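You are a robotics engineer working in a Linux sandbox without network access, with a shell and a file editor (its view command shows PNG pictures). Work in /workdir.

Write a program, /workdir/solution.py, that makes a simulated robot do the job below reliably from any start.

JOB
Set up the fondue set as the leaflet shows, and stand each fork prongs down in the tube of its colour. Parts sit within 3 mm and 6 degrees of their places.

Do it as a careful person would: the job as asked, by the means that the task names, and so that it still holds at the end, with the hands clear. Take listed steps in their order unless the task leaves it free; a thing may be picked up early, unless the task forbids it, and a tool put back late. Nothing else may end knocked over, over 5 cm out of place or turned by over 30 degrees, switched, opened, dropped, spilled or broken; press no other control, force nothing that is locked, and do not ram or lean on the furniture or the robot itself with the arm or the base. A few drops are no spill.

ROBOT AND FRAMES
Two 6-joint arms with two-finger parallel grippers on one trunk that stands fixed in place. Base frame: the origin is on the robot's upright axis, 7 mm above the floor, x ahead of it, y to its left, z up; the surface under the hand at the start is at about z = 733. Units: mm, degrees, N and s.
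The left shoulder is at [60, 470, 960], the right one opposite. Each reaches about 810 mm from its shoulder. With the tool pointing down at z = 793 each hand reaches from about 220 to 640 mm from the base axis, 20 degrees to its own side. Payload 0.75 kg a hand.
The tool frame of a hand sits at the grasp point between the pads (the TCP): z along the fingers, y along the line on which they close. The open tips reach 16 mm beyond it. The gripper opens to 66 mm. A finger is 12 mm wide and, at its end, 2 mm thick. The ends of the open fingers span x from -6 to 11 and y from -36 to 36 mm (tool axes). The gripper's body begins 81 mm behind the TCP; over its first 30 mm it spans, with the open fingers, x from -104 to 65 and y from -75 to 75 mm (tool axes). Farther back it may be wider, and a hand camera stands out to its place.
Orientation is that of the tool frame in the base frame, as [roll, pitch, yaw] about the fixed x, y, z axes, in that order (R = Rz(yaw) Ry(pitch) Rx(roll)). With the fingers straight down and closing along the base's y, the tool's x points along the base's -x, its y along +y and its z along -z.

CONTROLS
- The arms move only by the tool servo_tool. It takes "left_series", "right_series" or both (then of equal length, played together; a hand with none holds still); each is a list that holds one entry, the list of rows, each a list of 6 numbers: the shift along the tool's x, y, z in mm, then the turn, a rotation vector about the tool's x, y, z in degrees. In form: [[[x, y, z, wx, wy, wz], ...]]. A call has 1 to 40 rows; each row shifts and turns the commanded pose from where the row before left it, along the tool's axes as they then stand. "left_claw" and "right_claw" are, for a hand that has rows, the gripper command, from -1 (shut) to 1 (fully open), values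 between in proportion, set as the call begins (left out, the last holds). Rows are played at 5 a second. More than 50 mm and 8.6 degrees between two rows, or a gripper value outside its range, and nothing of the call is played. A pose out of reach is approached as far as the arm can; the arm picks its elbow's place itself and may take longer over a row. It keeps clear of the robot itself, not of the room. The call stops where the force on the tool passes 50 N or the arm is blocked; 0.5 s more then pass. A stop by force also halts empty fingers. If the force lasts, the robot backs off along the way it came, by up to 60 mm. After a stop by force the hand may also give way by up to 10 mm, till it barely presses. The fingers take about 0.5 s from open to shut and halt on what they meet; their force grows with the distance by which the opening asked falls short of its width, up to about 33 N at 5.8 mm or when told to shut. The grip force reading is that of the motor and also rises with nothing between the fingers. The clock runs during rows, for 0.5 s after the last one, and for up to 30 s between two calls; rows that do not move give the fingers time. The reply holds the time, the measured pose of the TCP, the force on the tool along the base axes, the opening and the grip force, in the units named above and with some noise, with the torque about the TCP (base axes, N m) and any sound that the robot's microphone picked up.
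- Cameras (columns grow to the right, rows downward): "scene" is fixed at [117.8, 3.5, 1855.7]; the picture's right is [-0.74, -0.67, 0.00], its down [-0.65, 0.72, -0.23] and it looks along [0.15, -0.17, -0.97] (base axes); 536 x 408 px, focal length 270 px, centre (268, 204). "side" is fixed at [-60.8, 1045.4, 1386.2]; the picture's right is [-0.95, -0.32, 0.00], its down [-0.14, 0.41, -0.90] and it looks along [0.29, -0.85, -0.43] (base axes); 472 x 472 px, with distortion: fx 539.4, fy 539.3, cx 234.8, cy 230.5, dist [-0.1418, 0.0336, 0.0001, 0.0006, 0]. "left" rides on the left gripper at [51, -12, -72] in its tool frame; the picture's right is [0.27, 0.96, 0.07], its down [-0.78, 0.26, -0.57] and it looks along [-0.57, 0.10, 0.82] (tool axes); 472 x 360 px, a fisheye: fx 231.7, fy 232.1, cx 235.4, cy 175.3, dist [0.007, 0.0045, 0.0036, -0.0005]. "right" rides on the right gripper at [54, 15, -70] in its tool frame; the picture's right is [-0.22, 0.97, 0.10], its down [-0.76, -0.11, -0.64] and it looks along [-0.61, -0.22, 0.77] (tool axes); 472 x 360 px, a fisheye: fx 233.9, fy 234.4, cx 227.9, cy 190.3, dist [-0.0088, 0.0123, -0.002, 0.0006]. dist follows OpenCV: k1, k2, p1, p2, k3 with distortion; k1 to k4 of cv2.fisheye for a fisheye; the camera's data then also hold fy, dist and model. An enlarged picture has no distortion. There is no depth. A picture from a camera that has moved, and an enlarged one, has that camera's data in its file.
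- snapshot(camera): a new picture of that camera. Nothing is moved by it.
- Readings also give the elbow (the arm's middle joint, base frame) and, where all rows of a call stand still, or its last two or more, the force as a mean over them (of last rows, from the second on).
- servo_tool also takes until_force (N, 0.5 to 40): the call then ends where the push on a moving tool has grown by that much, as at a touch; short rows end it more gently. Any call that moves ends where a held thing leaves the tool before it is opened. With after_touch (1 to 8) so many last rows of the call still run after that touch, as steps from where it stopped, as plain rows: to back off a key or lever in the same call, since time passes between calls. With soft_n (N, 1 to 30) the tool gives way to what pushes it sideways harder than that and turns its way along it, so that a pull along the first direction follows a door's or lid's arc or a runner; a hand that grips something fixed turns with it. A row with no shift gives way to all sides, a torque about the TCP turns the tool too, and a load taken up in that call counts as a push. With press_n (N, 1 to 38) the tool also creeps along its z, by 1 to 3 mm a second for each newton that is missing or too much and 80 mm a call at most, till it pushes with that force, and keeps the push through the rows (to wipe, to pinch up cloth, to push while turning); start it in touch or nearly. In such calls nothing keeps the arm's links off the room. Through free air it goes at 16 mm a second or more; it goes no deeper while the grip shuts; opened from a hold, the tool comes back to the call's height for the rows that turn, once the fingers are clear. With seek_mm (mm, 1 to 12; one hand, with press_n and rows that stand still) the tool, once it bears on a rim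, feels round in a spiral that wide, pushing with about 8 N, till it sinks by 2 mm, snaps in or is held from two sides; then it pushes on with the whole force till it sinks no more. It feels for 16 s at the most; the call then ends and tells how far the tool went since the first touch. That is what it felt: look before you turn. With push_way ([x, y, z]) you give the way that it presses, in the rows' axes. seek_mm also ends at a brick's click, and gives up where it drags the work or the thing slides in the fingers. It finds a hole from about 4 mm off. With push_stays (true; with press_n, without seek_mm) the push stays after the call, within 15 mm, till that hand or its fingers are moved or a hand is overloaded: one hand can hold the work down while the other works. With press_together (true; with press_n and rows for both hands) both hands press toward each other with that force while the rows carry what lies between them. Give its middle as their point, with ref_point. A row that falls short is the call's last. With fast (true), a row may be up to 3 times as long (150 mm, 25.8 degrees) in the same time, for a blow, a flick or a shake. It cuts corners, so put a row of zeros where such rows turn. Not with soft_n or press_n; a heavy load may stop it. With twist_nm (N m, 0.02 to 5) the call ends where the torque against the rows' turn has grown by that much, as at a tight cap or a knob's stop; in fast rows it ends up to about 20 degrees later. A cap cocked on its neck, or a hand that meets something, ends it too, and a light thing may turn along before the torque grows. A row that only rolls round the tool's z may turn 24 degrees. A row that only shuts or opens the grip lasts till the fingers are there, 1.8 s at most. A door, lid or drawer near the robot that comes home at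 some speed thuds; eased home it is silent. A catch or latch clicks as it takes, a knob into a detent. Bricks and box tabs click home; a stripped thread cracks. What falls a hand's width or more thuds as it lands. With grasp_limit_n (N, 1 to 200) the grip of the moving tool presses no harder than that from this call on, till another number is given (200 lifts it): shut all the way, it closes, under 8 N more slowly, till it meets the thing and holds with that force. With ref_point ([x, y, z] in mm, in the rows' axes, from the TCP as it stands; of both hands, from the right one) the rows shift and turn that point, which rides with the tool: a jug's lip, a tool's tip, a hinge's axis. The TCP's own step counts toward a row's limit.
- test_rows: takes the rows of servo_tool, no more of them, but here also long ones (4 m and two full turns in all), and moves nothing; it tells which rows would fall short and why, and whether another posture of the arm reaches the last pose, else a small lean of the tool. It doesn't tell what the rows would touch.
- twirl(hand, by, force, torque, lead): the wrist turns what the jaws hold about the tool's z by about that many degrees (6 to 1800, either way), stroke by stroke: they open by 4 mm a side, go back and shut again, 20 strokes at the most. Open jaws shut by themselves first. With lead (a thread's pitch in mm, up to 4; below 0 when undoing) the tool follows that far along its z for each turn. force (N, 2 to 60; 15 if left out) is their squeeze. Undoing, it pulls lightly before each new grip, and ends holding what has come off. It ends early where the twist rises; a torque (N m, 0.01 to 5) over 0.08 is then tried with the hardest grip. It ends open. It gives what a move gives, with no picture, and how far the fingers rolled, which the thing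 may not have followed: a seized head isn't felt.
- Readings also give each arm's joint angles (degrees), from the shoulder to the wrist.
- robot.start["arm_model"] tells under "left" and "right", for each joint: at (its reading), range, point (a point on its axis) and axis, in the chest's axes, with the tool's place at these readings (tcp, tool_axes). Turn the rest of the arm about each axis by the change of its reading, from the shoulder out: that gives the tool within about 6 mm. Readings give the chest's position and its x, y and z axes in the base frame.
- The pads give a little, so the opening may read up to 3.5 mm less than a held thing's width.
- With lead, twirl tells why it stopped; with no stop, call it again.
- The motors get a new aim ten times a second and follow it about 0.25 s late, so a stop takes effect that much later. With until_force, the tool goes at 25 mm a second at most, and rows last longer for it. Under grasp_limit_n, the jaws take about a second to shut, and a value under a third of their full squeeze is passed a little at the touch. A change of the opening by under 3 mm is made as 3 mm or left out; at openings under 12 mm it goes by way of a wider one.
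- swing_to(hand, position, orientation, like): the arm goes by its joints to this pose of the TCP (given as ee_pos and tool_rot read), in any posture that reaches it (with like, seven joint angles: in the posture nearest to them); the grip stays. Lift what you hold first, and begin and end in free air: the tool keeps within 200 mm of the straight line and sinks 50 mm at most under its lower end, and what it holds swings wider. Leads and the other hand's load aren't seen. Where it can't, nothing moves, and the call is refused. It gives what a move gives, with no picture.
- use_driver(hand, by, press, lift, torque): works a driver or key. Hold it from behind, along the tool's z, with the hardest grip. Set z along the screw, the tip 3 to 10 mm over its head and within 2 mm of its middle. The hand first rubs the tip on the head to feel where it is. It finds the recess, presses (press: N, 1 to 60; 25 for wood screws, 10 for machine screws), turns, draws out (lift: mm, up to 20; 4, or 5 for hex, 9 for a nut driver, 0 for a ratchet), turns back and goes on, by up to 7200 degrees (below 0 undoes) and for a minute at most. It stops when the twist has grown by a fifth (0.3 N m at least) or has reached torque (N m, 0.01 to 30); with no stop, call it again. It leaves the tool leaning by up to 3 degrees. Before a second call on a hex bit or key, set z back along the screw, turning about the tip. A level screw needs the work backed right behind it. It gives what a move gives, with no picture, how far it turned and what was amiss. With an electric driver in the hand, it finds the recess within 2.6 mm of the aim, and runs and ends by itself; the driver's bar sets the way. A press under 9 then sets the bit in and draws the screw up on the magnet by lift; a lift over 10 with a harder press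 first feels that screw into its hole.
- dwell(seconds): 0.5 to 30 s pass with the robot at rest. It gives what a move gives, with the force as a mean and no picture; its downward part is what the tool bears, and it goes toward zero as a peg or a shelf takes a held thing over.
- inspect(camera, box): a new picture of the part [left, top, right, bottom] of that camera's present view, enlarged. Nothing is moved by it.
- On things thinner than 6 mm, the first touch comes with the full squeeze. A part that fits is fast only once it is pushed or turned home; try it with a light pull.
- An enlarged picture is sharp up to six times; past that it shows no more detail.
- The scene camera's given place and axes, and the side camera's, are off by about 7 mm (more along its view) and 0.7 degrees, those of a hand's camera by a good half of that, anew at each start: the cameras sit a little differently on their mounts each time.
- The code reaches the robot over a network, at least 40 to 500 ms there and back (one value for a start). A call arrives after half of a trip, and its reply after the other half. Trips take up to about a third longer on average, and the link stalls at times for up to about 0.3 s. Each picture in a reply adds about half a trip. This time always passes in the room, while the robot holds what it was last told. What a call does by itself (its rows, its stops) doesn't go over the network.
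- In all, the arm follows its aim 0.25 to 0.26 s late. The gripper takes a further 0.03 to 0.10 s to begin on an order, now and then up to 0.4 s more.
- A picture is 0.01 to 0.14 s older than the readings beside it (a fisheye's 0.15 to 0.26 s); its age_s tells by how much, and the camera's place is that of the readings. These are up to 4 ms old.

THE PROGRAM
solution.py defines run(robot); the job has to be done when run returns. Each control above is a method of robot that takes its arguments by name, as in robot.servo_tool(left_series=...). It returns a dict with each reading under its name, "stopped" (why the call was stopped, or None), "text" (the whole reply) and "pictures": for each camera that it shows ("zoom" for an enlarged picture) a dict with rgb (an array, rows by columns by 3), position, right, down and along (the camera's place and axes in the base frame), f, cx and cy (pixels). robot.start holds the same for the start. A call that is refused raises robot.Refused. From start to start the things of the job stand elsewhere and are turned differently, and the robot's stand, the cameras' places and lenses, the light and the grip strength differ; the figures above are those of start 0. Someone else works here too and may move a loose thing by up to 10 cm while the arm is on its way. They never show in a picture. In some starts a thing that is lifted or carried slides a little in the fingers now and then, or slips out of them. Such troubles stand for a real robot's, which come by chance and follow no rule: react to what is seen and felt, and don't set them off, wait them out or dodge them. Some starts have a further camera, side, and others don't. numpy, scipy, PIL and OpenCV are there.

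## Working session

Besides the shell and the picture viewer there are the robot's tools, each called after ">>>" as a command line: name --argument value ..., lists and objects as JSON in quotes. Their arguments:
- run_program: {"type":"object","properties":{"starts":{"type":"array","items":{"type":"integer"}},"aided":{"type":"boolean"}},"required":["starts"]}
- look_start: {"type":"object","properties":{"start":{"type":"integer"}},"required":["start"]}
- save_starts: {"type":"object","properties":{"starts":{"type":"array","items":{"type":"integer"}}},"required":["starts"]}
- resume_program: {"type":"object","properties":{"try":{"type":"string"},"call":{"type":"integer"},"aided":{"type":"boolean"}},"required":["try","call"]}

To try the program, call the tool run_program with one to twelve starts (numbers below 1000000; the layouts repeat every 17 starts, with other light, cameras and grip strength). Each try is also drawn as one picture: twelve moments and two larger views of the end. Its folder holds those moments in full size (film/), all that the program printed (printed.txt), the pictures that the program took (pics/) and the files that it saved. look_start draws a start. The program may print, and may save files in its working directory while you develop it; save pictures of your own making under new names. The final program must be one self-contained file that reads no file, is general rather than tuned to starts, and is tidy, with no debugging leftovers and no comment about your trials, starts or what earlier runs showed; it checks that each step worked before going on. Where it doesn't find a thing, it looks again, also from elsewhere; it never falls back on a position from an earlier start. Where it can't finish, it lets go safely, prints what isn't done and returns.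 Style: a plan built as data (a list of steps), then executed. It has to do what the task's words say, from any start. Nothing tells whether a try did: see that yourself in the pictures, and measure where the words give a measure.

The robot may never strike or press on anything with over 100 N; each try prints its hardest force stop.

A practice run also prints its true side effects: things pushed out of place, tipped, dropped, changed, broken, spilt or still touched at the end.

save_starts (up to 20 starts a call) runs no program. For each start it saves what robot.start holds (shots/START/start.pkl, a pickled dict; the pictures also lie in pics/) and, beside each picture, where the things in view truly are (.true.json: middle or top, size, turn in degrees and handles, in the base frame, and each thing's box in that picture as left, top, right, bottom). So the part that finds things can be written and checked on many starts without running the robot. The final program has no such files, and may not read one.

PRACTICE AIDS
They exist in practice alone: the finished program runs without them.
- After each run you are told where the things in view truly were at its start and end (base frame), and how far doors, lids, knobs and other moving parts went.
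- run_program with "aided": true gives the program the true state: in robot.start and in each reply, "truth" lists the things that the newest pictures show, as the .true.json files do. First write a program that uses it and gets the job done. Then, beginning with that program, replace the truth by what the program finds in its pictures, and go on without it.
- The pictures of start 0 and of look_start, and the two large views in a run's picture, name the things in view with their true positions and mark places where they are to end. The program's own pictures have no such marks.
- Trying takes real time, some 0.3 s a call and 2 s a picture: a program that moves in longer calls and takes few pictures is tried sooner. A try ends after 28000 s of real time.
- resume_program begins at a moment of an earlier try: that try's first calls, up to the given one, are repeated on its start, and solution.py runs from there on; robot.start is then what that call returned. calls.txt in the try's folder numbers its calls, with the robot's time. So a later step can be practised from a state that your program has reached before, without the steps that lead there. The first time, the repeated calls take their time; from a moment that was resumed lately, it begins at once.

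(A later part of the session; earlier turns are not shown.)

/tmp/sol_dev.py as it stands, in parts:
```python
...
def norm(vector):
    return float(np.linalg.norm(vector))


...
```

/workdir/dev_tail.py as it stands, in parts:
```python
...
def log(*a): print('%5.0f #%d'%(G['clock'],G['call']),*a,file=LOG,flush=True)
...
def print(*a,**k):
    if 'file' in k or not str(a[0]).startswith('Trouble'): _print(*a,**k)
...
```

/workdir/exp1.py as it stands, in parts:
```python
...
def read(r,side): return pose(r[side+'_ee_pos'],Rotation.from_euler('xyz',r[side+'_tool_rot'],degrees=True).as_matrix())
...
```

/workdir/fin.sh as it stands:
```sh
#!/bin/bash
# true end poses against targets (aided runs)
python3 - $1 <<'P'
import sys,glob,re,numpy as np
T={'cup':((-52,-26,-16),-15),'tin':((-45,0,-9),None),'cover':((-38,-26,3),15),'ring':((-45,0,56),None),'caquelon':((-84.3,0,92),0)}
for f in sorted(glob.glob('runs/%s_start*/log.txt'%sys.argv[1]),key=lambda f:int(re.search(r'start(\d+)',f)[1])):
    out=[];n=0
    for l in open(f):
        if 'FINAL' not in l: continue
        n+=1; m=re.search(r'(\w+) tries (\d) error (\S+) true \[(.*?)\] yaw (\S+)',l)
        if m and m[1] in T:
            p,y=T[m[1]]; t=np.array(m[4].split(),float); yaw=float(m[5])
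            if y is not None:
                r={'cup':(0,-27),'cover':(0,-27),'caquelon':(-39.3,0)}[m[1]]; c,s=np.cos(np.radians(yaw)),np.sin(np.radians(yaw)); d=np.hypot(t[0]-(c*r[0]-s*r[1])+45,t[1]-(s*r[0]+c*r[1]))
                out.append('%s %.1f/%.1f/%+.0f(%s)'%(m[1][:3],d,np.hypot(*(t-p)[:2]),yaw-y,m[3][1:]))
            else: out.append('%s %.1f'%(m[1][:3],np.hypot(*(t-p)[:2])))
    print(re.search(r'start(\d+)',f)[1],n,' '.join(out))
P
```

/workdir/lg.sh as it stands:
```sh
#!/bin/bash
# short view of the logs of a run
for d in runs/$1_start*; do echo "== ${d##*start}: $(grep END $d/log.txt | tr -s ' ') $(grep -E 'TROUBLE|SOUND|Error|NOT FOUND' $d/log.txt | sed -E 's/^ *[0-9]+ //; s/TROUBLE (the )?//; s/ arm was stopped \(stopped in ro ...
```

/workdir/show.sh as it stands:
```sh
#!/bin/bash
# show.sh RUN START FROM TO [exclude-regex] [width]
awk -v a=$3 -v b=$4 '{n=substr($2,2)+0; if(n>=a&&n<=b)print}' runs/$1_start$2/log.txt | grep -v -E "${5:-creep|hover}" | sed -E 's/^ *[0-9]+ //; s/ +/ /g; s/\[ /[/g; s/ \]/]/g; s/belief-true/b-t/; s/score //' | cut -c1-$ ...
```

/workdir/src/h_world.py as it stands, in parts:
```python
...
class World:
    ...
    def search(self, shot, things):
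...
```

>>> run_program --starts '[181,183,184,185,186,187,188,189]' --aided true

```text
start 181: the program ran to its end; ended at 2118 s after 1322 calls; force stops 0; side effects: none; picture: runs/074_start181/film.png
truly, at the start (base frame, mm): slate slab middle [603.0, -80.0, 782.0], turned -89.0 degrees; burner cup middle [427.0, -173.0, 749.0], turned 102.0 degrees; fuel paste tin middle [283.0, -184.0, 752.0], turned -94.0 degrees; burner cover middle [373.0, -43.0, 746.0], turned -12.0 degrees; stove leg middle [371.0, -355.0, 788.0], turned -54.0 degrees; stove leg middle [389.0, -393.0, 788.0], turned 44.0 degrees; stove leg middle [408.0, -430.0, 788.0], turned 103.0 degrees; iron ring middle [548.0, 250.0, 753.0], turned -65.0 degrees; small caquelon middle [583.0, -382.0, 772.0], turned 50.0 degrees; long fork middle [366.0, 249.0, 744.0], turned -98.0 degrees; long fork middle [268.0, 284.0, 744.0], turned 96.0 degrees; long fork middle [309.0, 263.0, 744.0], turned -81.0 degrees; long fork middle [422.0, 274.0, 744.0], turned 93.0 degrees; leg block middle [389.0, -393.0, 751.0], turned -64.0 degrees; wooden rest middle [551.0, 252.0, 744.0], turned -85.0 degrees
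truly, at the end (base frame, mm): slate slab middle [603.0, -80.0, 782.0], turned -89.0 degrees; burner cup middle [576.0, -28.0, 766.0], turned -105.0 degrees; fuel paste tin middle [602.0, -36.0, 773.0], turned 116.0 degrees; burner cover middle [576.0, -43.0, 785.0], turned -75.0 degrees; stove leg middle [668.0, -34.0, 800.0], turned 31.0 degrees; stove leg middle [569.0, 22.0, 800.0], turned 61.0 degrees; stove leg middle [570.0, -93.0, 800.0], turned -155.0 degrees; iron ring middle [602.0, -36.0, 838.0], turned -89.0 degrees; small caquelon middle [602.0, 4.0, 874.0], turned -89.0 degrees; long fork middle [671.0, -196.0, 858.0], turned 166.0 degrees; long fork middle [542.0, -192.0, 858.0], turned -73.0 degrees; long fork middle [631.0, -193.0, 858.0], turned -103.0 degrees; long fork middle [587.0, -193.0, 858.0], turned -89.0 degrees
The fondue set is set up.

start 183: the program ran to its end; ended at 1751 s after 1091 calls; force stops 0; side effects: none; picture: runs/074_start183/film.png
truly, at the start (base frame, mm): slate slab middle [582.0, -120.0, 777.0], turned -106.0 degrees; burner cup middle [412.0, -115.0, 745.0], turned 169.0 degrees; fuel paste tin middle [368.0, -243.0, 748.0], turned -42.0 degrees; burner cover middle [393.0, 47.0, 741.0], turned -18.0 degrees; stove leg middle [395.0, -330.0, 783.0], turned 54.0 degrees; stove leg middle [396.0, -372.0, 783.0], turned -57.0 degrees; stove leg middle [397.0, -414.0, 783.0], turned -91.0 degrees; iron ring middle [646.0, 162.0, 748.0], turned -82.0 degrees; small caquelon middle [557.0, -469.0, 767.0], turned 16.0 degrees; long fork middle [406.0, 301.0, 740.0], turned -105.0 degrees; long fork middle [529.0, 265.0, 740.0], turned 86.0 degrees; long fork middle [473.0, 239.0,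 740.0], turned 77.0 degrees; long fork middle [362.0, 266.0, 740.0], turned -94.0 degrees; leg block middle [396.0, -372.0, 746.0], turned -89.0 degrees
truly, at the end (base frame, mm): slate slab middle [582.0, -120.0, 777.0], turned -106.0 degrees; burner cup middle [572.0, -62.0, 762.0], turned -121.0 degrees; fuel paste tin middle [595.0, -76.0, 769.0], turned 18.0 degrees; burner cover middle [568.0, -76.0, 780.0], turned -91.0 degrees; stove leg middle [658.0, -95.0, 795.0], turned 157.0 degrees; stove leg middle [579.0, -12.0, 795.0], turned 45.0 degrees; stove leg middle [547.0, -122.0, 795.0], turned -136.0 degrees; iron ring middle [595.0, -76.0, 833.0], turned -107.0 degrees; small caquelon middle [606.0, -39.0, 869.0], turned -107.0 degrees; long fork middle [620.0, -246.0, 853.0], turned -92.0 degrees; long fork middle [484.0, -206.0, 853.0], turned 133.0 degrees; long fork middle [568.0, -233.0, 853.0], turned -91.0 degrees; long fork middle [531.0, -221.0, 853.0], turned 147.0 degrees
The fondue set is set up.

start 184: the program ran to its end; ended at 1478 s after 908 calls; force stops 0; side effects: none; picture: runs/074_start184/film.png
truly, at the start (base frame, mm): slate slab middle [538.0, -55.0, 783.0], turned -168.0 degrees; burner cup middle [604.0, -226.0, 751.0], turned 100.0 degrees; fuel paste tin middle [336.0, -102.0, 754.0], turned 27.0 degrees; burner cover middle [277.0, 15.0, 747.0], turned 6.0 degrees; stove leg middle [353.0, -265.0, 789.0], turned -135.0 degrees; stove leg middle [345.0, -307.0, 789.0], turned -33.0 degrees; stove leg middle [338.0, -348.0, 789.0], turned 62.0 degrees; iron ring middle [502.0, 176.0, 754.0], turned -84.0 degrees; small caquelon middle [610.0, -434.0, 773.0], turned 125.0 degrees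; long fork middle [301.0, 237.0, 746.0], turned -102.0 degrees; long fork middle [392.0, 216.0, 746.0], turned -85.0 degrees; long fork middle [338.0, 117.0, 746.0], turned -95.0 degrees; long fork middle [216.0, 209.0, 746.0], turned -93.0 degrees; wooden rest middle [498.0, 179.0, 746.0], turned -92.0 degrees; leg block middle [345.0, -307.0, 752.0], turned -100.0 degrees
truly, at the end (base frame, mm): slate slab middle [538.0, -55.0, 783.0], turned -168.0 degrees; burner cup middle [583.0, -20.0, 768.0], turned 177.0 degrees; fuel paste tin middle [581.0, -46.0, 775.0], turned 87.0 degrees; burner cover middle [569.0, -23.0, 786.0], turned -153.0 degrees; stove leg middle [519.0, -25.0, 801.0], turned 172.0 degrees; stove leg middle [596.0, -111.0, 801.0], turned -101.0 degrees; stove leg middle [631.0, -2.0, 801.0], turned -50.0 degrees; iron ring middle [582.0, -46.0, 839.0], turned -168.0 degrees; small caquelon middle [621.0, -38.0, 875.0], turned -168.0 degrees; long fork middle [446.0, -141.0, 859.0], turned -62.0 degrees; long fork middle [412.0, -18.0, 859.0], turned 71.0 degrees; long fork middle [439.0, -99.0, 859.0], turned 161.0 degrees; long fork middle [424.0, -59.0, 859.0], turned 176.0 degrees
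The fondue set is set up.

start 185: the program ran to its end; ended at 1554 s after 1030 calls; force stops 0; side effects: none; picture: runs/074_start185/film.png
truly, at the start (base frame, mm): slate slab middle [555.0, -43.0, 776.0], turned -91.0 degrees; burner cup middle [342.0, 144.0, 743.0], turned 178.0 degrees; fuel paste tin middle [376.0, -203.0, 746.0], turned 168.0 degrees; burner cover middle [417.0, -18.0, 740.0], turned 172.0 degrees; stove leg middle [405.0, -338.0, 782.0], turned 23.0 degrees; stove leg middle [407.0, -380.0, 782.0], turned 87.0 degrees; stove leg middle [409.0, -422.0, 782.0], turned 108.0 degrees; iron ring middle [570.0, 290.0, 747.0], turned 135.0 degrees; small caquelon middle [603.0, -341.0, 766.0], turned -116.0 degrees; long fork middle [278.0, 357.0, 739.0], turned 98.0 degrees; long fork middle [429.0, 370.0, 739.0], turned 89.0 degrees; long fork middle [390.0, 303.0, 739.0], turned 100.0 degrees; long fork middle [359.0, 326.0, 739.0], turned 99.0 degrees; leg block middle [407.0, -380.0, 745.0], turned -87.0 degrees; wooden rest middle [572.0, 286.0, 738.0], turned -46.0 degrees
truly, at the end (base frame, mm): slate slab middle [555.0, -44.0, 776.0], turned -91.0 degrees; burner cup middle [530.0, 10.0, 760.0], turned -106.0 degrees; fuel paste tin middle [555.0, 2.0, 767.0], turned -131.0 degrees; burner cover middle [529.0, -5.0, 779.0], turned -76.0 degrees; stove leg middle [621.0, 1.0, 794.0], turned 108.0 degrees; stove leg middle [523.0, 59.0, 794.0], turned -170.0 degrees; stove leg middle [521.0, -56.0, 794.0], turned -148.0 degrees; iron ring middle [555.0, 2.0, 832.0], turned 149.0 degrees; small caquelon middle [555.0, 41.0, 868.0], turned -91.0 degrees; long fork middle [619.0, -162.0, 852.0],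 turned -101.0 degrees; long fork middle [491.0, -159.0, 852.0], turned 144.0 degrees; long fork middle [578.0, -152.0, 852.0], turned 148.0 degrees; long fork middle [527.0, -156.0, 852.0], turned -75.0 degrees
The fondue set is set up.

start 186: the program ran to its end; ended at 1581 s after 1056 calls; force stops 0; side effects: none; picture: runs/074_start186/film.png
truly, at the start (base frame, mm): slate slab middle [549.0, -128.0, 781.0], turned -108.0 degrees; burner cup middle [362.0, -114.0, 749.0], turned -102.0 degrees; fuel paste tin middle [321.0, -301.0, 752.0], turned -157.0 degrees; burner cover middle [378.0, 32.0, 745.0], turned 105.0 degrees; stove leg middle [337.0, -377.0, 787.0], turned -7.0 degrees; stove leg middle [332.0, -419.0, 787.0], turned 129.0 degrees; stove leg middle [327.0, -461.0, 787.0], turned -21.0 degrees; iron ring middle [617.0, 174.0, 752.0], turned 95.0 degrees; small caquelon middle [554.0, -388.0, 771.0], turned -28.0 degrees; long fork middle [319.0, 204.0, 744.0], turned 84.0 degrees; long fork middle [350.0, 212.0, 744.0], turned -95.0 degrees; long fork middle [419.0, 212.0, 744.0], turned -85.0 degrees; long fork middle [471.0, 154.0, 744.0], turned 84.0 degrees; leg block middle [332.0, -419.0, 750.0], turned -96.0 degrees; wooden rest middle [620.0, 176.0, 744.0], turned -108.0 degrees
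truly, at the end (base frame, mm): slate slab middle [549.0, -128.0, 781.0], turned -108.0 degrees; burner cup middle [541.0, -70.0, 766.0], turned -123.0 degrees; fuel paste tin middle [563.0, -85.0, 773.0], turned -71.0 degrees; burner cover middle [536.0, -84.0, 784.0], turned -92.0 degrees; stove leg middle [513.0, -129.0, 799.0], turned -123.0 degrees; stove leg middle [549.0, -20.0, 799.0], turned -2.0 degrees; stove leg middle [626.0, -105.0, 799.0], turned -153.0 degrees; iron ring middle [564.0, -85.0, 837.0], turned 132.0 degrees; small caquelon middle [576.0, -47.0, 873.0], turned -108.0 degrees; long fork middle [579.0, -251.0, 857.0], turned 147.0 degrees; long fork middle [455.0, -215.0, 857.0], turned 145.0 degrees; long fork middle [535.0, -246.0, 857.0], turned -92.0 degrees; long fork middle [495.0, -224.0, 857.0], turned 146.0 degrees; leg block middle [332.0, -419.0, 750.0], turned -96.0 degrees
The fondue set is set up.

start 187: the program ran to its end; ended at 1284 s after 847 calls; force stops 0; side effects: none; picture: runs/074_start187/film.png
truly, at the start (base frame, mm): slate slab middle [468.0, -141.0, 777.0], turned 60.0 degrees; burner cup middle [236.0, -132.0, 744.0], turned -96.0 degrees; fuel paste tin middle [240.0, -341.0, 747.0], turned -70.0 degrees; burner cover middle [274.0, 34.0, 741.0], turned 176.0 degrees; stove leg middle [264.0, -453.0, 783.0], turned -74.0 degrees; stove leg middle [243.0, -489.0, 783.0], turned 43.0 degrees; stove leg middle [221.0, -526.0, 783.0], turned 84.0 degrees; iron ring middle [460.0, 202.0, 748.0], turned 83.0 degrees; small caquelon middle [485.0, -463.0, 767.0], turned -136.0 degrees; long fork middle [279.0, 237.0, 739.0], turned -88.0 degrees; long fork middle [228.0,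 217.0, 739.0], turned -88.0 degrees; long fork middle [347.0, 163.0, 739.0], turned -92.0 degrees; long fork middle [312.0, 220.0, 739.0], turned -95.0 degrees; wooden rest middle [464.0, 201.0, 739.0], turned -112.0 degrees; leg block middle [243.0, -489.0, 746.0], turned -120.0 degrees; leaflet middle [758.0, -66.0, 866.0], turned -94.0 degrees
truly, at the end (base frame, mm): slate slab middle [469.0, -141.0, 777.0], turned 60.0 degrees; burner cup middle [465.0, -199.0, 761.0], turned 45.0 degrees; fuel paste tin middle [447.0, -180.0, 768.0], turned -174.0 degrees; burner cover middle [474.0, -187.0, 780.0], turned 76.0 degrees; stove leg middle [446.0, -246.0, 795.0], turned 0.0 degrees; stove leg middle [389.0, -147.0, 795.0], turned -152.0 degrees; stove leg middle [503.0, -147.0, 795.0], turned -80.0 degrees; iron ring middle [447.0, -180.0, 833.0], turned -60.0 degrees; small caquelon middle [426.0, -214.0, 869.0], turned 60.0 degrees; long fork middle [462.0, -12.0, 853.0], turned -176.0 degrees; long fork middle [583.0, -73.0, 853.0], turned 165.0 degrees; long fork middle [511.0, -36.0, 853.0], turned 164.0 degrees; long fork middle [544.0, -55.0, 853.0], turned 103.0 degrees; leg block middle [241.0, -489.0, 746.0], turned -122.0 degrees
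The fondue set is set up.

start 188: the program ran to its end; ended at 1701 s after 1042 calls; force stops 0; side effects: none; picture: runs/074_start188/film.png
truly, at the start (base frame, mm): slate slab middle [549.0, -80.0, 782.0], turned -78.0 degrees; burner cup middle [376.0, -150.0, 749.0], turned 120.0 degrees; fuel paste tin middle [356.0, -282.0, 752.0], turned 31.0 degrees; burner cover middle [338.0, -12.0, 746.0], turned -145.0 degrees; stove leg middle [388.0, -404.0, 788.0], turned 178.0 degrees; stove leg middle [376.0, -445.0, 788.0], turned -36.0 degrees; stove leg middle [364.0, -485.0, 788.0], turned 86.0 degrees; iron ring middle [573.0, 199.0, 753.0], turned 104.0 degrees; small caquelon middle [590.0, -385.0, 772.0], turned -138.0 degrees; long fork middle [286.0, 196.0, 744.0], turned 98.0 degrees; long fork middle [441.0, 258.0, 744.0], turned -76.0 degrees; long fork middle [324.0, 271.0, 744.0], turned -81.0 degrees; long fork middle [373.0, 223.0, 744.0], turned 89.0 degrees; leg block middle [376.0, -445.0, 751.0], turned -106.0 degrees; wooden rest middle [576.0, 196.0, 744.0], turned -86.0 degrees
truly, at the end (base frame, mm): slate slab middle [585.0, -146.0, 782.0], turned -76.0 degrees; burner cup middle [548.0, -101.0, 766.0], turned -91.0 degrees; fuel paste tin middle [575.0, -101.0, 773.0], turned 88.0 degrees; burner cover middle [551.0, -114.0, 785.0], turned -61.0 degrees; stove leg middle [556.0, -166.0, 800.0], turned -62.0 degrees; stove leg middle [529.0, -54.0, 800.0], turned -67.0 degrees; stove leg middle [639.0, -87.0, 800.0], turned 28.0 degrees; iron ring middle [575.0, -103.0, 838.0], turned 44.0 degrees; small caquelon middle [566.0, -64.0, 874.0], turned -77.0 degrees; long fork middle [673.0, -244.0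, 858.0], turned -120.0 degrees; long fork middle [552.0, -270.0, 858.0], turned -89.0 degrees; long fork middle [637.0, -251.0, 858.0], turned -107.0 degrees; long fork middle [594.0, -260.0, 858.0], turned -92.0 degrees; leg block middle [375.0, -445.0, 751.0], turned -107.0 degrees
The fondue set is set up.

start 189: the program ran to its end; ended at 1642 s after 969 calls; force stops 0; side effects: none; picture: runs/074_start189/film.png
truly, at the start (base frame, mm): slate slab middle [560.0, -86.0, 777.0], turned -77.0 degrees; burner cup middle [345.0, -143.0, 744.0], turned -177.0 degrees; fuel paste tin middle [405.0, -233.0, 747.0], turned -73.0 degrees; burner cover middle [353.0, 48.0, 741.0], turned -29.0 degrees; stove leg middle [435.0, -406.0, 783.0], turned -150.0 degrees; stove leg middle [425.0, -447.0, 783.0], turned -45.0 degrees; stove leg middle [415.0, -487.0, 783.0], turned 27.0 degrees; iron ring middle [544.0, 169.0, 748.0], turned -54.0 degrees; small caquelon middle [642.0, -370.0, 767.0], turned -102.0 degrees; long fork middle [326.0, 221.0, 739.0], turned 84.0 degrees; long fork middle [281.0, 134.0, 739.0], turned 90.0 degrees; long fork middle [374.0, 223.0, 739.0], turned 96.0 degrees; long fork middle [441.0, 231.0, 739.0], turned 79.0 degrees; wooden rest middle [541.0, 173.0, 739.0], turned -89.0 degrees; leg block middle [425.0, -447.0, 746.0], turned -104.0 degrees
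truly, at the end (base frame, mm): slate slab middle [560.0, -86.0, 777.0], turned -77.0 degrees; burner cup middle [523.0, -41.0, 761.0], turned -93.0 degrees; fuel paste tin middle [550.0, -42.0, 768.0], turned 0.0 degrees; burner cover middle [526.0, -55.0, 780.0], turned -62.0 degrees; stove leg middle [531.0, -105.0, 795.0], turned -47.0 degrees; stove leg middle [506.0, 6.0, 795.0], turned -63.0 degrees; stove leg middle [615.0, -27.0, 795.0], turned -40.0 degrees; iron ring middle [550.0, -41.0, 833.0], turned 162.0 degrees; small caquelon middle [542.0, -2.0, 869.0], turned -76.0 degrees; long fork middle [653.0, -176.0, 853.0], turned -108.0 degrees; long fork middle [522.0, -215.0, 853.0], turned -91.0 degrees; long fork middle [608.0, -196.0, 853.0], turned -90.0 degrees; long fork middle [560.0, -200.0, 853.0], turned -92.0 degrees
The fondue set is set up.
```

```bash
cd /workdir && cp solution_v073.py solution.py; ./lg.sh 074; ./fin.sh 074; grep -E "MOVE |DONE" runs/074_start181/log.txt | sed -E 's/ +/ /g' | cut -c1-90 | head -16
```

```text
== 181:  2114 #1322 END real 2139 
   ring* 0.2/0.7;  rin 3.08  offers+8
== 183:  1749 #1091 END real 1758 
   cup* 0.0/0.8;  cup 1.18  offers+2
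== 184:  1475 #908 END real 1519 
   cup* 0.0/0.8;  cov 0.63  offers+1
== 185:  1553 #1030 END real 1569 
   cup* 0.0/1.2;   offers+2
== 186:  1580 #1056 END real 1617 #491 iron ring can't be put down the way it is held;
   cup* 0.1/1.0; rest 3.5/0.7; rest 12.8/9.9;   offers+2
== 187:  1283 #847 END real 1400 
     offers+0
== 188:  1696 #1042 END real 1641 #44 right camera doesn't show the slab;
     offers+1
== 189:  1638 #969 END real 1620 
    caq 0.63 caq 0.52  offers+2
181 12 cup 0.2/0.5/-1(.28) tin 1.0 cov 1.0/0.6/-1(.33) rin 1.0 caq 0.6/0.6/+0(.33)
183 12 cup 1.1/1.1/+0(.25) tin 1.0 cov 0.6/0.6/+0(.12) rin 1.0 caq 0.2/0.7/-1(.17)
184 12 cup 1.4/1.3/+0(.30) tin 1.1 cov 1.6/1.5/+0(.63) rin 0.3 caq 0.7/0.7/+0(.20)
185 12 cup 1.6/1.6/+0(.37) tin 1.3 cov 0.8/0.9/+0(.37) rin 1.3 caq 1.7/1.7/+0(.35)
186 12 cup 0.9/0.9/+0(.14) tin 0.2 cov 0.2/0.2/+1(.15) rin 1.1 caq 1.3/1.3/+0(.38)
187 12 cup 0.6/0.5/+0(.15) tin 0.4 cov 1.4/1.5/+1(.25) rin 0.4 caq 0.8/0.8/+0(.11)
188 12 cup 1.2/1.2/+0(.16) tin 1.6 cov 1.6/1.5/+0(.34) rin 1.1 caq 0.7/1.4/-1(.26)
189 12 cup 0.2/0.2/-1(.31) tin 0.2 cov 0.2/0.2/+0(.26) rin 1.2 caq 2.6/2.1/+1(.52)
 112 #68 MOVE burner cup right cost 14.0 grasp 79 final real 150
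 224 #146 DONE burner cup error 0.34 [ 0.2 0.9 -0.9 0.5 0.1 -0.4] true [-51.4 -25.1 27.5] 
 240 #161 MOVE fuel tin right cost 8.3 grasp 8 final real 278
 322 #208 DONE fuel tin error 0.04 [ -0. 0.1 -0.6 -0.1 0.2 -74.7] true [-44. -0.2 34.5] ya
 338 #224 MOVE burner cover right cost 5.0 grasp 8 final real 360
 440 #285 DONE burner cover error 0.32 [-0.7 -0.6 -1. 0. -0.1 -0. ] true [-38.5 -26.3 46.5
 456 #300 MOVE stove leg right cost 20.2 grasp 26 final real 486
 646 #431 DONE stove leg error 0.10 [ -0.5 0.4 -0.7 0.8 0.3 -57.7] true [-43.9 65.8 61.5] 
 661 #446 MOVE stove leg right cost 6.5 grasp 5 [271.7 -75.7 778.4] real 718
 736 #482 MOVE stove leg left cost 2.3 grasp 8 final real 769
 816 #528 DONE stove leg error 0.08 [ 0.2 -0.4 -1.1 0.1 -0. -104.3] true [-102.6 -33.2 61.
 831 #543 MOVE stove leg right cost 0.6 grasp 3 final real 879
 918 #594 DONE stove leg error 0.05 [ -0.3 -0.1 -0.8 -0.4 0.1 135.8] true [ 12.4 -33.2 61.
 933 #609 MOVE iron ring left cost 16.7 grasp 60 [444.5 70.5 747.6] real 989
 1004 #644 MOVE iron ring right cost 13.5 grasp 57 final real 1043
 1138 #730 DONE iron ring error 3.08 [-2.7 2.6 8.4 -0.1 -0.2 0.1] true [-47. 2.8 108.5] ya
```

```bash
cd /workdir && ./show.sh 074 181 318 431 "pic .* slab" 110 | head -110
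```

```text
#318 pic 77 stove leg 0.65 len 185 d [0.8 0.1 -0.1 -0.1 -0.4 -0.] 
#318 stove leg tilt 0.7 true [-43.9 64.8 107.5] yaw 130 tilt 1 b-t [0.2 0.9 -0.5]
#319 pic 78 stove leg 0.91 len 138 d [-3.3 0.6 -4. 0.6 3.6 -1.] 
#319 stove leg tilt 3.1 true [-43.9 64.8 107.5] yaw 130 tilt 1 b-t [-2.2 3.6 -4.2]
#320 creep err [0.3 -1. -0.9] 0.5 sl -+-++- open 10.2
#320 hover 30 [0.3 -1. 30.9]
#322 pic 79 stove leg 0.68 len 182 d [3.6 0.8 3.9 0.3 -3.7 -0.7] 
#322 stove leg tilt 3.8 true [-41.9 62.7 96.5] yaw 130 tilt 4 b-t [0.2 1. -0.1]
#323 pic 80 stove leg 0.90 len 139 d [-4.6 -0.5 -4. -0.7 2.5 0.2] 
#323 stove leg tilt 1.5 true [-41.9 62.7 96.5] yaw 130 tilt 4 b-t [-2.3 4.6 -4.3]
#324 creep err [0.2 -1.8 -2.6] 0.8 sl 0-+--- open 10.2
#325 creep err [-1.9 0.7 -2.6] 0.9 sl 0-0+-+ open 10.2
#326 creep err [0.3 -0.5 -1.1] 0.4 sl 0-0--- open 10.2
#326 hover 25.5 [0.3 -0.5 24.4]
#327 creep err [-1.3 1.8 0.1] 0.6 sl 0+0--+ open 10.2
#328 creep err [0.8 2.6 5.4] 0.7 sl 0+0--+ open 10.2
#329 creep err [0.8 2.8 8.5] 0.9 sl 0+0-0+ open 10.2
#330 SHIFT burner cover [0. -1. 0. -1.] servo_tool since 329
#330 SHIFT burner cup [-1. 0. 0. 0.] servo_tool since 329
#330 sink [0.7 2.7 19.7]
#331 creep err [-0.5 -0.9 -1.2] 0.2 sl 0-0-+0 open 10.2
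#331 hover 30 [-0.5 -0.9 28.8]
#333 pic 81 stove leg 0.65 len 185 d [4.3 -0.7 3.6 -0.4 -2.3 1.7] 
#333 stove leg tilt 2.6 true [-41.9 60.7 93.5] yaw 131 tilt 3 b-t [-0.6 0.9 0.5]
#334 pic 82 stove leg 0.86 len 139 d [-2.9 0.6 -4.1 0.6 3.1 -0.8] 
#334 stove leg tilt 0.6 true [-41.9 60.7 93.5] yaw 131 tilt 3 b-t [-2.2 3.4 -3.8]
#335 creep err [1.2 2. 2.6] 0.5 sl ++--++ open 10.2
#336 creep err [2.4 0.9 4.7] 0.4 sl 000-++ open 10.2
#337 creep err [-1.2 -0.8 -2.4] 1.0 sl 0+0++- open 10.2
#338 creep err [0.2 1.6 -0.1] 0.6 sl 000--+ open 10.6
#339 creep err [1.1 0. -0.] 0.3 sl 000-++ open 10.6
#340 creep err [1.1 -0.5 -0.2] 0.4 sl 000++- open 10.6
#341 creep err [-3. 0.7 -2.3] 1.3 sl 000++- open 10.6
#342 creep err [-0.6 -0.2 -1.5] 0.8 sl 000--+ open 10.6
#342 hover 25.5 [-0.6 -0.2 24.]
#343 creep err [0.8 -0.2 -0.2] 0.3 sl 0+0--+ open 10.6
#344 creep err [1.3 0.3 5.5] 0.2 sl 0+00-0 open 10.6
#345 creep err [4.5 2.5 8.5] 0.8 sl 0+0--+ open 10.6
#346 sink [4.9 1.9 19.3]
#347 creep err [-0.1 -1.7 -1.] 0.8 sl 0-0++- open 10.6
#348 creep err [0.4 0.9 0.9] 0.4 sl 000+-- open 10.6
#348 hover 30 [0.4 0.9 29.9]
#350 pic 83 stove leg 0.66 len 180 d [3.7 -0.6 4. -0.9 -3.3 1.2] 
#350 stove leg tilt 3.8 true [-44.9 62.8 95.5] yaw 128 tilt 4 b-t [0.2 0.6 0.]
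#351 pic 84 stove leg 0.85 len 139 d [-3.1 0.8 -3.8 0.8 3.4 -0.7] 
#351 stove leg tilt 0.5 true [-44.9 62.8 95.5] yaw 128 tilt 4 b-t [-1.7 2.9 -3.5]
#352 creep err [-0. 2.6 2.9] 1.0 sl ++0-++ open 10.6
#353 creep err [-0. 0.2 0.1] 0.5 sl 0+0-++ open 10.6
#353 hover 25.5 [-0. 0.2 25.6]
#354 creep err [0.4 2. 2.3] 0.9 sl 0+0--+ open 10.6
#355 creep err [0.7 1.2 2.2] 0.8 sl 0+0-++ open 10.6
#356 creep err [2.1 1.5 7.5] 1.0 sl 0+0--+ open 10.6
#357 creep err [2.9 2.6 10.1] 1.2 sl 0+000+ open 10.6
#358 sink [2.7 1.9 20.]
#359 creep err [-0.2 -1.1 -2.5] 0.5 sl 0-0++- open 10.6
#360 creep err [0.2 0.4 1.] 0.6 sl 0-0+-+ open 10.6
#360 hover 30 [0.2 0.4 31.]
#362 pic 85 stove leg 0.64 len 178 d [3.8 -0.9 3.1 -1.1 -3.3 1.1] 
#362 stove leg tilt 3.8 true [-43.9 62.8 96.5] yaw 124 tilt 4 b-t [-0.4 0.4 -0.3]
#363 pic 86 stove leg 0.86 len 139 d [-3.1 1.1 -4.2 1.3 3.3 -0.8] 
#363 stove leg tilt 0.5 true [-43.9 62.8 96.5] yaw 124 tilt 4 b-t [-2.1 2.9 -4.4]
#364 creep err [2. 1.9 2.6] 0.3 sl ++--++ open 10.6
#365 creep err [0.1 -0.1 1.8] 0.6 sl 000++- open 10.6
#366 creep err [1. -0.4 -1.1] 0.4 sl 0+0--+ open 10.6
#367 creep err [-0.2 -1.6 -0.7] 0.7 sl 000++- open 10.6
#368 creep err [-0.3 -1.3 -1.8] 0.6 sl 000--+ open 10.6
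#369 creep err [0.5 1.3 -1.6] 0.2 sl 000--+ open 10.6
#370 creep err [-1.2 1. 0.1] 0.5 sl 0-0++- open 10.6
#371 creep err [-1.3 -0.5 -1.1] 0.7 sl 000-++ open 10.6
#371 hover 25.5 [-1.3 -0.5 24.6]
#372 creep err [-0.2 -2.1 -0.9] 0.5 sl 0+0--+ open 10.6
#373 creep err [1.6 1.3 6.] 0.5 sl 0+0--+ open 10.6
#374 creep err [2.3 1.7 8.4] 0.7 sl 0+0-0+ open 10.6
#375 sink [3. 1.9 19.7]
#376 creep err [-0.6 -1.2 -1.1] 0.3 sl 0-0++- open 10.6
#376 hover 30 [-0.6 -1.2 28.9]
#378 pic 87 stove leg 0.70 len 171 d [4.2 1.9 1.1 2.9 -4.4 -2.8] 
#378 stove leg tilt 5.1 true [-42.9 60.8 94.5] yaw 120 tilt 4 b-t [2.6 1.8 -2.8]
#379 pic 88 stove leg 0.86 len 145 d [-3.4 -2.1 -1.2 -3.9 2.8 3.] 
#379 stove leg tilt 1.8 true [-42.9 60.8 94.5] yaw 120 tilt 4 b-t [-0.8 3.6 -4.2]
#380 creep err [-0.8 -0.8 -0.1] 0.3 sl ++0--+ open 10.6
#381 creep err [-1.1 -1.8 -1.9] 0.4 sl 000--+ open 10.6
#382 creep err [-0.8 -0.5 -3.1] 0.3 sl 000--+ open 10.6
#383 creep err [-1.4 -1.2 -3.1] 0.0 sl 0-0-++ open 10.6
#384 creep err [-0.9 -1.8 -2.6] 0.2 sl 0-0--+ open 10.6
#385 creep err [-1.8 -1.6 -4.] 0.2 sl 000--+ open 10.6
#386 creep err [-1.1 -1.1 -2.3] 0.2 sl 0-0--+ open 10.6
#387 creep err [-0.4 -0.2 -2.9] 0.6 sl 000--+ open 10.6
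#387 hover 25.5 [-0.4 -0.2 22.6]
#388 creep err [0.6 0.5 1.9] 1.1 sl 0+0--+ open 10.6
#389 creep err [1.6 1. 6.] 1.4 sl 0+0--+ open 10.6
#390 creep err [2. 1.3 8.4] 1.6 sl 0+0000 open 10.6
#391 sink [2. 1.3 20.2]
#392 creep err [-0.9 -0.3 -2.4] 0.2 sl 0--++- open 10.6
#393 creep err [-0.2 -0. -1.3] 0.1 sl 0-0--+ open 10.6
#393 hover 30 [-0.2 -0. 28.7]
#395 pic 89 stove leg 0.70 len 170 d [3.9 1.9 0.1 3.2 -3. -3.] 
#395 stove leg tilt 4.5 true [-43.9 61.8 92.5] yaw 119 tilt 3 b-t [2.1 1.4 -2.1]
#396 pic 90 stove leg 0.87 len 153 d [-3.7 -2.1 -4.6 -4.5 -0.1 3.2] 
#396 stove leg tilt 3.4 true [-43.9 61.8 92.5] yaw 119 tilt 3 b-t [-1.6 3.5 -6.8]
#397 creep err [0.5 -0.6 -2.] 0.3 sl +-+--+ open 10.6
#398 creep err [-0.2 1.2 2.1] 0.4 sl 0-0+0- open 10.6
#399 creep err [-1.1 -0. -2.] 0.3 sl 0+0-++ open 10.6
#400 creep err [-0.7 -0.3 -4.1] 0.3 sl 000--+ open 10.6
#401 creep err [-1.6 -0.6 -2.8] 0.3 sl 0-00++ open 10.6
#402 creep err [-1.3 -0.2 -2.5] 0.3 sl 000--+ open 10.6
#403 creep err [-1.3 -0.1 -2.5] 0.3 sl 000--+ open 10.6
#404 creep err [1.8 0.5 0.4] 0.8 sl 000--+ open 10.6
#404 hover 25.5 [1.8 0.5 25.9]
#405 creep err [-0.6 -2. -3.9] 0.2 sl 0+0++- open 10.6
```

```bash
cd /workdir && cat > t_pair.py <<'E'
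import glob,re,collections,numpy as np
np.set_printoptions(precision=1,suppress=True)
R=collections.defaultdict(list); N=collections.Counter()
for f in sorted(glob.glob('runs/0[5-7]*/log.txt')):
    L=open(f).read().split('\n'); looks=[]; pics=[]; hov=False
    for l in L:
        m=re.search(r'#(\d+) +pic \d+ (.*?) score (\S+) len (\d+) d \[(.*?)\]( MISS)?',l)
        if m: pics.append((m[2],float(m[3]),np.array(m[5].split(),float),bool(m[6]))); continue
        m=re.search(r'#(\d+) +(.*?) tilt \S+ true .*belief-true \[(.*?)\]',l)
        if m and 'find' not in l and 'DONE' not in l:
            P=[p for p in pics if p[0]==m[2] and not p[3]]; looks.append((m[2],int(m[1]),P,np.array(m[3].split(),float),any(p[0]=='slab' for p in pics))); pics=[]; continue
        if len(looks)>=2 and hov:
            a,b=looks[-2:]
            if a[0]==b[0] and a[2] and b[2] and a[4] and b[4]:
                k=a[0].split()[-1]; N[k]+=1; d=np.linalg.norm(a[3]-b[3])
                if d>1.5: R[k].append((f[5:17],a[1],a[3]+[0,0,.7],b[3]+[0,0,.7],max(p[1] for p in a[2]),max(p[1] for p in b[2])))
        looks=[];pics=[]; hov=any(w in l for w in('hover','sink','travel'))
for k in N:
    r=R[k]; ea=np.array([np.linalg.norm(x[2]) for x in r]); eb=np.array([np.linalg.norm(x[3]) for x in r])
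    print(k,N[k],len(r),'spotter better',(ea<eb-.5).sum(),'holder better',(eb<ea-.5).sum())
for k in ('leg',):
    by=collections.defaultdict(list)
    for x in R[k]: by[x[0]].append('%.1f>%.1f(%.2f)'%(np.linalg.norm(x[2]),np.linalg.norm(x[3]),x[4]))
    for s,v in by.items(): print(s,' '.join(v[:8]),len(v))
E
python3 t_pair.py
```

```text
cup 379 17 spotter better 14 holder better 3
tin 336 15 spotter better 10 holder better 1
cover 418 3 spotter better 2 holder better 0
leg 940 401 spotter better 79 holder better 260
ring 463 0 spotter better 0 holder better 0
caquelon 315 16 spotter better 4 holder better 3
fork 587 5 spotter better 3 holder better 2
053_start70/ 2.3>0.7(0.63) 1.4>0.7(0.50) 2.9>0.6(0.61) 3.2>2.5(0.74) 2.8>0.9(0.72) 3.3>0.8(0.73) 6
053_start71/ 1.2>1.5(0.82) 1.0>1.1(0.78) 1.5>1.7(0.77) 1.1>1.3(0.90) 1.9>1.8(0.94) 5
053_start73/ 1.9>1.5(0.81) 1.5>1.5(0.77) 3.2>2.2(0.73) 2.4>2.2(0.76) 4
053_start74/ 1.7>0.9(0.76) 1.5>2.4(0.79) 1.3>2.4(0.74) 2.3>1.7(0.85) 1.6>1.0(0.86) 5
053_start75/ 4.3>0.6(0.67) 2.9>0.4(0.75) 2.9>0.5(0.79) 3.0>1.7(0.73) 4
053_start76/ 2.3>1.0(0.83) 2.4>1.4(0.86) 1.6>0.5(0.89) 3
053_start77/ 1.5>0.5(0.82) 2.8>0.7(0.69) 2
053_start78/ 3.0>1.0(0.78) 2.0>1.2(0.87) 1.6>0.6(0.84) 2.2>1.3(0.82) 4
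053_start79/ 1.6>2.8(0.66) 1.3>1.2(0.68) 0.4>2.4(0.57) 2.3>6.9(0.79) 4.7>2.4(0.83) 1.6>2.7(0.80) 6
053_start80/ 3.3>0.5(0.61) 3.5>0.7(0.58) 3.3>0.8(0.72) 3.7>1.1(0.71) 2.9>1.4(0.71) 2.5>1.2(0.74) 3.1>0.7(0.75) 2.7>1.3(0.73) 12
053_start81/ 3.5>1.2(0.72) 1.7>0.2(0.91) 2
054_start75/ 3.6>0.9(0.71) 17.9>22.4(0.69) 23.3>17.4(0.74) 14.8>16.9(0.67) 18.0>21.4(0.64) 20.9>15.8(0.65) 19.5>13.6(0.66) 14.8>17.9(0.71) 10
054_start84/ 2.5>2.3(0.80) 3.5>2.4(0.82) 2.8>2.1(0.80) 3
054_start85/ 1.9>0.2(0.77) 1.6>0.9(0.80) 3.4>1.2(0.90) 2.5>1.2(0.87) 1.7>0.5(0.88) 5
054_start86/ 3.3>0.4(0.82) 1.3>2.5(0.50) 1.0>2.7(0.49) 2.7>2.6(0.58) 2.4>0.9(0.78) 3.7>1.8(0.71) 2.5>1.2(0.74) 7
054_start88/ 2.7>1.6(0.81) 1.2>3.0(0.77) 1.3>3.6(0.80) 0.9>2.3(0.81) 0.6>2.6(0.77) 1.5>1.4(0.94) 1.3>1.2(0.91) 7
054_start89/ 1.0>2.7(0.91) 1
054_start90/ 0.5>1.8(0.52) 0.9>1.9(0.55) 1.0>1.7(0.73) 1.7>1.3(0.73) 2.6>2.2(0.80) 5
054_start91/ 1.0>2.2(0.59) 2.1>1.8(0.78) 3.0>1.4(0.72) 2.3>1.9(0.80) 4
054_start92/ 1.9>0.9(0.90) 1
054_start93/ 2.1>0.5(0.78) 2.9>0.9(0.78) 3.8>0.7(0.79) 2.6>1.9(0.71) 2.5>2.8(0.79) 5
054_start94/ 3.6>1.5(0.73) 3.8>1.0(0.76) 2.6>0.5(0.67) 1.9>1.2(0.68) 4
055_start100 1.5>3.0(0.78) 3.0>1.2(0.84) 2
055_start101 4.4>1.3(0.75) 4.1>1.0(0.74) 3.2>2.0(0.78) 2.8>1.0(0.78) 1.6>1.4(0.86) 5
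055_start105 2.7>1.2(0.88) 4.2>2.9(0.66) 2
055_start107 1.4>0.7(0.88) 2.8>2.4(0.76) 4.0>2.4(0.77) 1.9>3.3(0.80) 4
055_start109 3.5>0.8(0.71) 1.4>1.1(0.67) 1.7>2.0(0.60) 2.1>3.1(0.82) 2.7>3.1(0.87) 2.7>2.3(0.81) 6
055_start95/ 0.6>3.1(0.68) 1.1>1.7(0.48) 1.2>0.9(0.48) 1.1>0.7(0.52) 3.1>2.5(0.66) 2.8>0.7(0.63) 2.4>1.8(0.62) 7
055_start96/ 2.8>0.8(0.66) 3.9>2.0(0.62) 2
055_start97/ 3.4>0.6(0.77) 1.0>1.3(0.86) 1.5>0.9(0.84) 3
055_start98/ 2.8>0.7(0.65) 2.6>0.5(0.79) 2.1>1.5(0.80) 0.9>1.8(0.83) 4
055_start99/ 1.0>2.2(0.91) 1.7>2.7(0.93) 0.9>1.3(0.85) 0.8>2.8(0.80) 4
056_start101 4.5>1.3(0.77) 4.8>1.1(0.77) 4.0>0.8(0.78) 3.5>0.8(0.68) 3.1>1.0(0.73) 1.6>1.0(0.86) 6
056_start110 3.0>0.4(0.77) 2.6>1.6(0.80) 2
056_start111 2.5>0.5(0.81) 1.1>1.0(0.81) 2
056_start112 1.1>0.8(0.67) 1.4>0.2(0.89) 2.3>0.9(0.88) 1.2>0.5(0.90) 1.4>0.5(0.88) 5
056_start113 1.4>3.8(0.59) 2.1>4.3(0.62) 1.6>3.4(0.63) 2.0>3.9(0.61) 2.1>4.3(0.62) 2.5>3.8(0.62) 1.6>3.8(0.61) 1.5>3.5(0.77) 12
056_start114 2.2>0.5(0.52) 1.4>0.8(0.55) 2.6>0.5(0.73) 3.2>0.3(0.74) 2.2>0.6(0.68) 5
056_start115 2.1>0.8(0.88) 1.7>0.6(0.90) 2
056_start116 1.7>3.5(0.80) 1.2>4.5(0.81) 1.6>4.5(0.82) 0.9>5.3(0.84) 1.4>5.5(0.85) 1.7>2.7(0.81) 1.5>6.0(0.83) 1.5>5.0(0.85) 9
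056_start74/ 1.4>0.6(0.81) 0.7>1.4(0.70) 1.0>3.1(0.84) 2.2>0.9(0.86) 4
061_start114 2.5>0.9(0.54) 2.4>1.5(0.55) 2.9>1.2(0.55) 3.0>0.5(0.54) 2.9>0.9(0.46) 3.5>0.8(0.69) 4.1>1.7(0.69) 4.5>0.3(0.77) 8
061_start115 1.3>1.0(0.89) 1.5>0.6(0.88) 1.3>0.3(0.87) 3
061_start117 2.8>1.3(0.80) 1.7>0.9(0.76) 2.2>1.1(0.78) 3
061_start118 1.5>0.6(0.88) 3.1>1.4(0.81) 2.2>0.3(0.79) 2.3>0.4(0.80) 1.8>0.7(0.79) 5
061_start120 3.5>1.5(0.73) 2.8>1.3(0.54) 2.7>1.8(0.79) 3.7>0.4(0.74) 2.1>0.7(0.83) 5
061_start121 2.4>0.7(0.54) 3.4>1.2(0.74) 4.0>1.3(0.68) 2.5>1.1(0.72) 4
061_start123 2.2>0.6(0.71) 3.0>1.3(0.77) 3.3>1.4(0.82) 1.5>1.1(0.70) 2.1>2.0(0.91) 1.3>1.4(0.83) 6
061_start124 0.9>0.9(0.88) 3.9>1.4(0.84) 2.4>2.6(0.85) 2.4>2.5(0.88) 1.5>1.7(0.85) 5
061_start125 0.6>2.5(0.62) 0.7>3.1(0.68) 0.6>2.6(0.60) 1.2>3.1(0.60) 2.8>1.7(0.81) 1.9>1.5(0.79) 1.6>1.7(0.87) 7
064_start126 1.4>1.0(0.88) 1
064_start133 3.0>0.4(0.89) 1.6>1.5(0.86) 1.5>1.5(0.88) 2.0>0.5(0.82) 2.8>1.3(0.85) 2.6>2.4(0.84) 2.0>3.2(0.77) 7
064_start137 2.9>2.7(0.83) 1.8>1.9(0.69) 1.2>1.2(0.85) 1.7>1.4(0.86) 4
064_start138 1.7>2.2(0.69) 2.3>0.5(0.75) 2
064_start139 0.8>1.1(0.53) 2.7>1.6(0.55) 3.8>1.8(0.78) 5.2>2.4(0.80) 3.6>2.6(0.75) 5
064_start141 2.9>1.6(0.72) 2.0>0.9(0.66) 3.7>0.8(0.69) 2.2>1.5(0.73) 4
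066_start147 1.7>1.7(0.50) 1.7>1.8(0.50) 3.0>1.6(0.45) 3.4>1.4(0.69) 0.2>2.0(0.65) 2.4>1.3(0.75) 2.3>0.4(0.65) 1.6>1.1(0.59) 8
066_start152 2.7>1.0(0.89) 2.6>0.5(0.88) 1.8>0.6(0.86) 1.6>1.1(0.88) 2.4>0.9(0.80) 3.1>1.1(0.84) 6
066_start153 1.5>0.4(0.82) 1
066_start154 3.9>1.4(0.64) 2.1>1.0(0.52) 3.0>0.9(0.76) 2.5>1.0(0.71) 2.4>2.1(0.76) 5
067_start153 12.9>1.6(0.81) 1
067_start155 1.8>0.9(0.67) 2.7>0.6(0.66) 3.3>1.4(0.72) 4.0>1.7(0.74) 2.3>1.4(0.75) 5
068_start147 3.5>1.6(0.68) 2.8>3.3(0.57) 1.1>4.5(0.59) 2.6>2.3(0.69) 3.5>1.6(0.69) 2.7>1.5(0.75) 2.0>4.5(0.53) 7
068_start156 2.8>0.6(0.77) 1
068_start157 2.7>0.9(0.87) 2.2>1.2(0.88) 2.4>0.9(0.88) 2.5>0.8(0.81) 1.8>0.7(0.86) 5
068_start158 0.8>2.2(0.85) 2.4>0.5(0.83) 2.5>0.7(0.86) 3
068_start159 0.9>2.2(0.73) 1.9>0.4(0.88) 2
068_start160 3.0>1.0(0.85) 1
069_start156 4.2>1.8(0.81) 3.8>1.8(0.79) 0.3>2.2(0.78) 3
069_start157 1.6>1.3(0.84) 2.7>1.6(0.85) 2.1>1.0(0.84) 3
069_start161 2.9>1.2(0.83) 1.5>0.5(0.88) 2
069_start162 3.8>0.6(0.81) 3.2>0.8(0.58) 3.4>0.8(0.60) 3
069_start163 2.1>0.1(0.84) 2.6>1.1(0.82) 2
072_start157 2.4>0.7(0.86) 2.7>0.9(0.88) 2.5>1.1(0.84) 2.7>0.5(0.73) 3.3>1.8(0.81) 2.6>0.7(0.85) 3.6>0.6(0.87) 7
072_start158 2.2>0.9(0.74) 0.8>2.3(0.87) 2
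072_start161 1.7>0.7(0.90) 1.7>0.8(0.89) 4.2>1.1(0.69) 2.3>1.8(0.70) 2.0>0.5(0.87) 2.4>1.0(0.85) 6
072_start162 2.1>0.6(0.72) 3.5>0.4(0.66) 3.4>1.6(0.60) 3
072_start165 2.2>0.5(0.70) 2.5>0.8(0.86) 1.9>1.3(0.82) 2.6>0.7(0.85) 4
072_start167 1.3>3.0(0.89) 0.4>1.9(0.94) 0.5>1.4(0.86) 0.8>2.2(0.80) 1.1>3.0(0.79) 5
072_start169 4.3>0.9(0.60) 3.2>1.4(0.69) 3.1>0.8(0.66) 1.5>3.1(0.81) 4
072_start170 3.9>1.8(0.83) 1.5>1.0(0.72) 2.0>0.5(0.74) 3.1>1.2(0.78) 2.6>0.8(0.74) 2.3>0.9(0.79) 6
072_start171 2.6>1.0(0.82) 1.1>1.3(0.89) 2
072_start172 1.4>1.1(0.62) 1.9>1.2(0.60) 2.3>0.9(0.43) 1.8>0.5(0.77) 2.6>0.5(0.81) 2.8>1.0(0.78) 6
074_start181 0.9>5.5(0.65) 1.2>6.3(0.68) 1.6>5.1(0.65) 0.9>4.4(0.66) 0.7>5.1(0.64) 3.8>5.1(0.70) 2.9>7.2(0.70) 3.8>5.2(0.69) 15
074_start183 3.5>0.3(0.69) 3.1>0.8(0.71) 2.1>1.1(0.72) 3
074_start185 2.8>0.5(0.81) 2.7>0.9(0.81) 1.7>0.4(0.85) 3
074_start187 1.6>1.1(0.83) 1.7>1.0(0.84) 2.8>1.8(0.89) 2.4>1.5(0.86) 2.3>0.8(0.89) 1.8>1.0(0.90) 1.2>1.6(0.86) 2.1>0.8(0.87) 8
074_start188 1.9>0.6(0.70) 1.9>0.6(0.81) 1.6>0.4(0.83) 3
074_start189 2.1>0.9(0.77) 1.6>0.9(0.75) 1.3>0.4(0.67) 0.6>1.0(0.65) 1.6>0.4(0.92) 1.2>0.7(0.92) 6
```

```bash
cd /workdir && grep -n "class Shape" -A 22 src/b_shape.py; ls x_*.py
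```

```text
151:class Shape:
152-    """Solids that move together; the clarity tells how plainly their edges show."""
153-
154-    def __init__(self, *solids, clarity=1.0):
155-        self.solids, self.clarity = solids, clarity
156-        self.middle = np.average([s.middle for s in solids], 0, [s.radius ** 2 for s in solids])
157-        self.corners = np.vstack([s.corners for s in solids])
158-        self.radius = max(norm(s.middle - self.middle) + s.radius for s in solids)
159-
160-    def outline(self, eye, spacing):
161-        """Points on the edges, their tangents, and the number of the edge of each point."""
162-        found = [edge for solid in self.solids for edge in solid.outline(eye, spacing)]
163-        numbers = np.concatenate([np.full(len(p), k) for k, (p, _) in enumerate(found)])
164-        return np.vstack([p for p, _ in found]), np.vstack([t for _, t in found]), numbers
165-
166-    def hides(self, points, eye, margin=-0.25):
167-        """Which points the shape, grown by the margin, hides from the eye."""
168-        hidden = np.zeros(len(points), bool)
169-        rays = unit(points - eye)
170-        for solid in self.solids:
171-            to_solid = solid.middle - eye
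172-            near = to_solid @ to_solid - (rays @ to_solid) ** 2 < (solid.radius + 2 * abs(margin)) ** 2
173-            near &= ~hidden
x_8.py
x_carry.py
x_carry2.py
x_cock.py
x_ctl.py
x_drag.py
x_drop.py
x_flat.py
x_force.py
x_fork.py
x_inj.py
x_keep.py
x_leg.py
x_modes.py
x_mount.py
x_pot.py
x_probe.py
x_rdrop.py
x_ring.py
x_ring2.py
x_str.py
x_sync.py
x_tip.py
x_views.py
```

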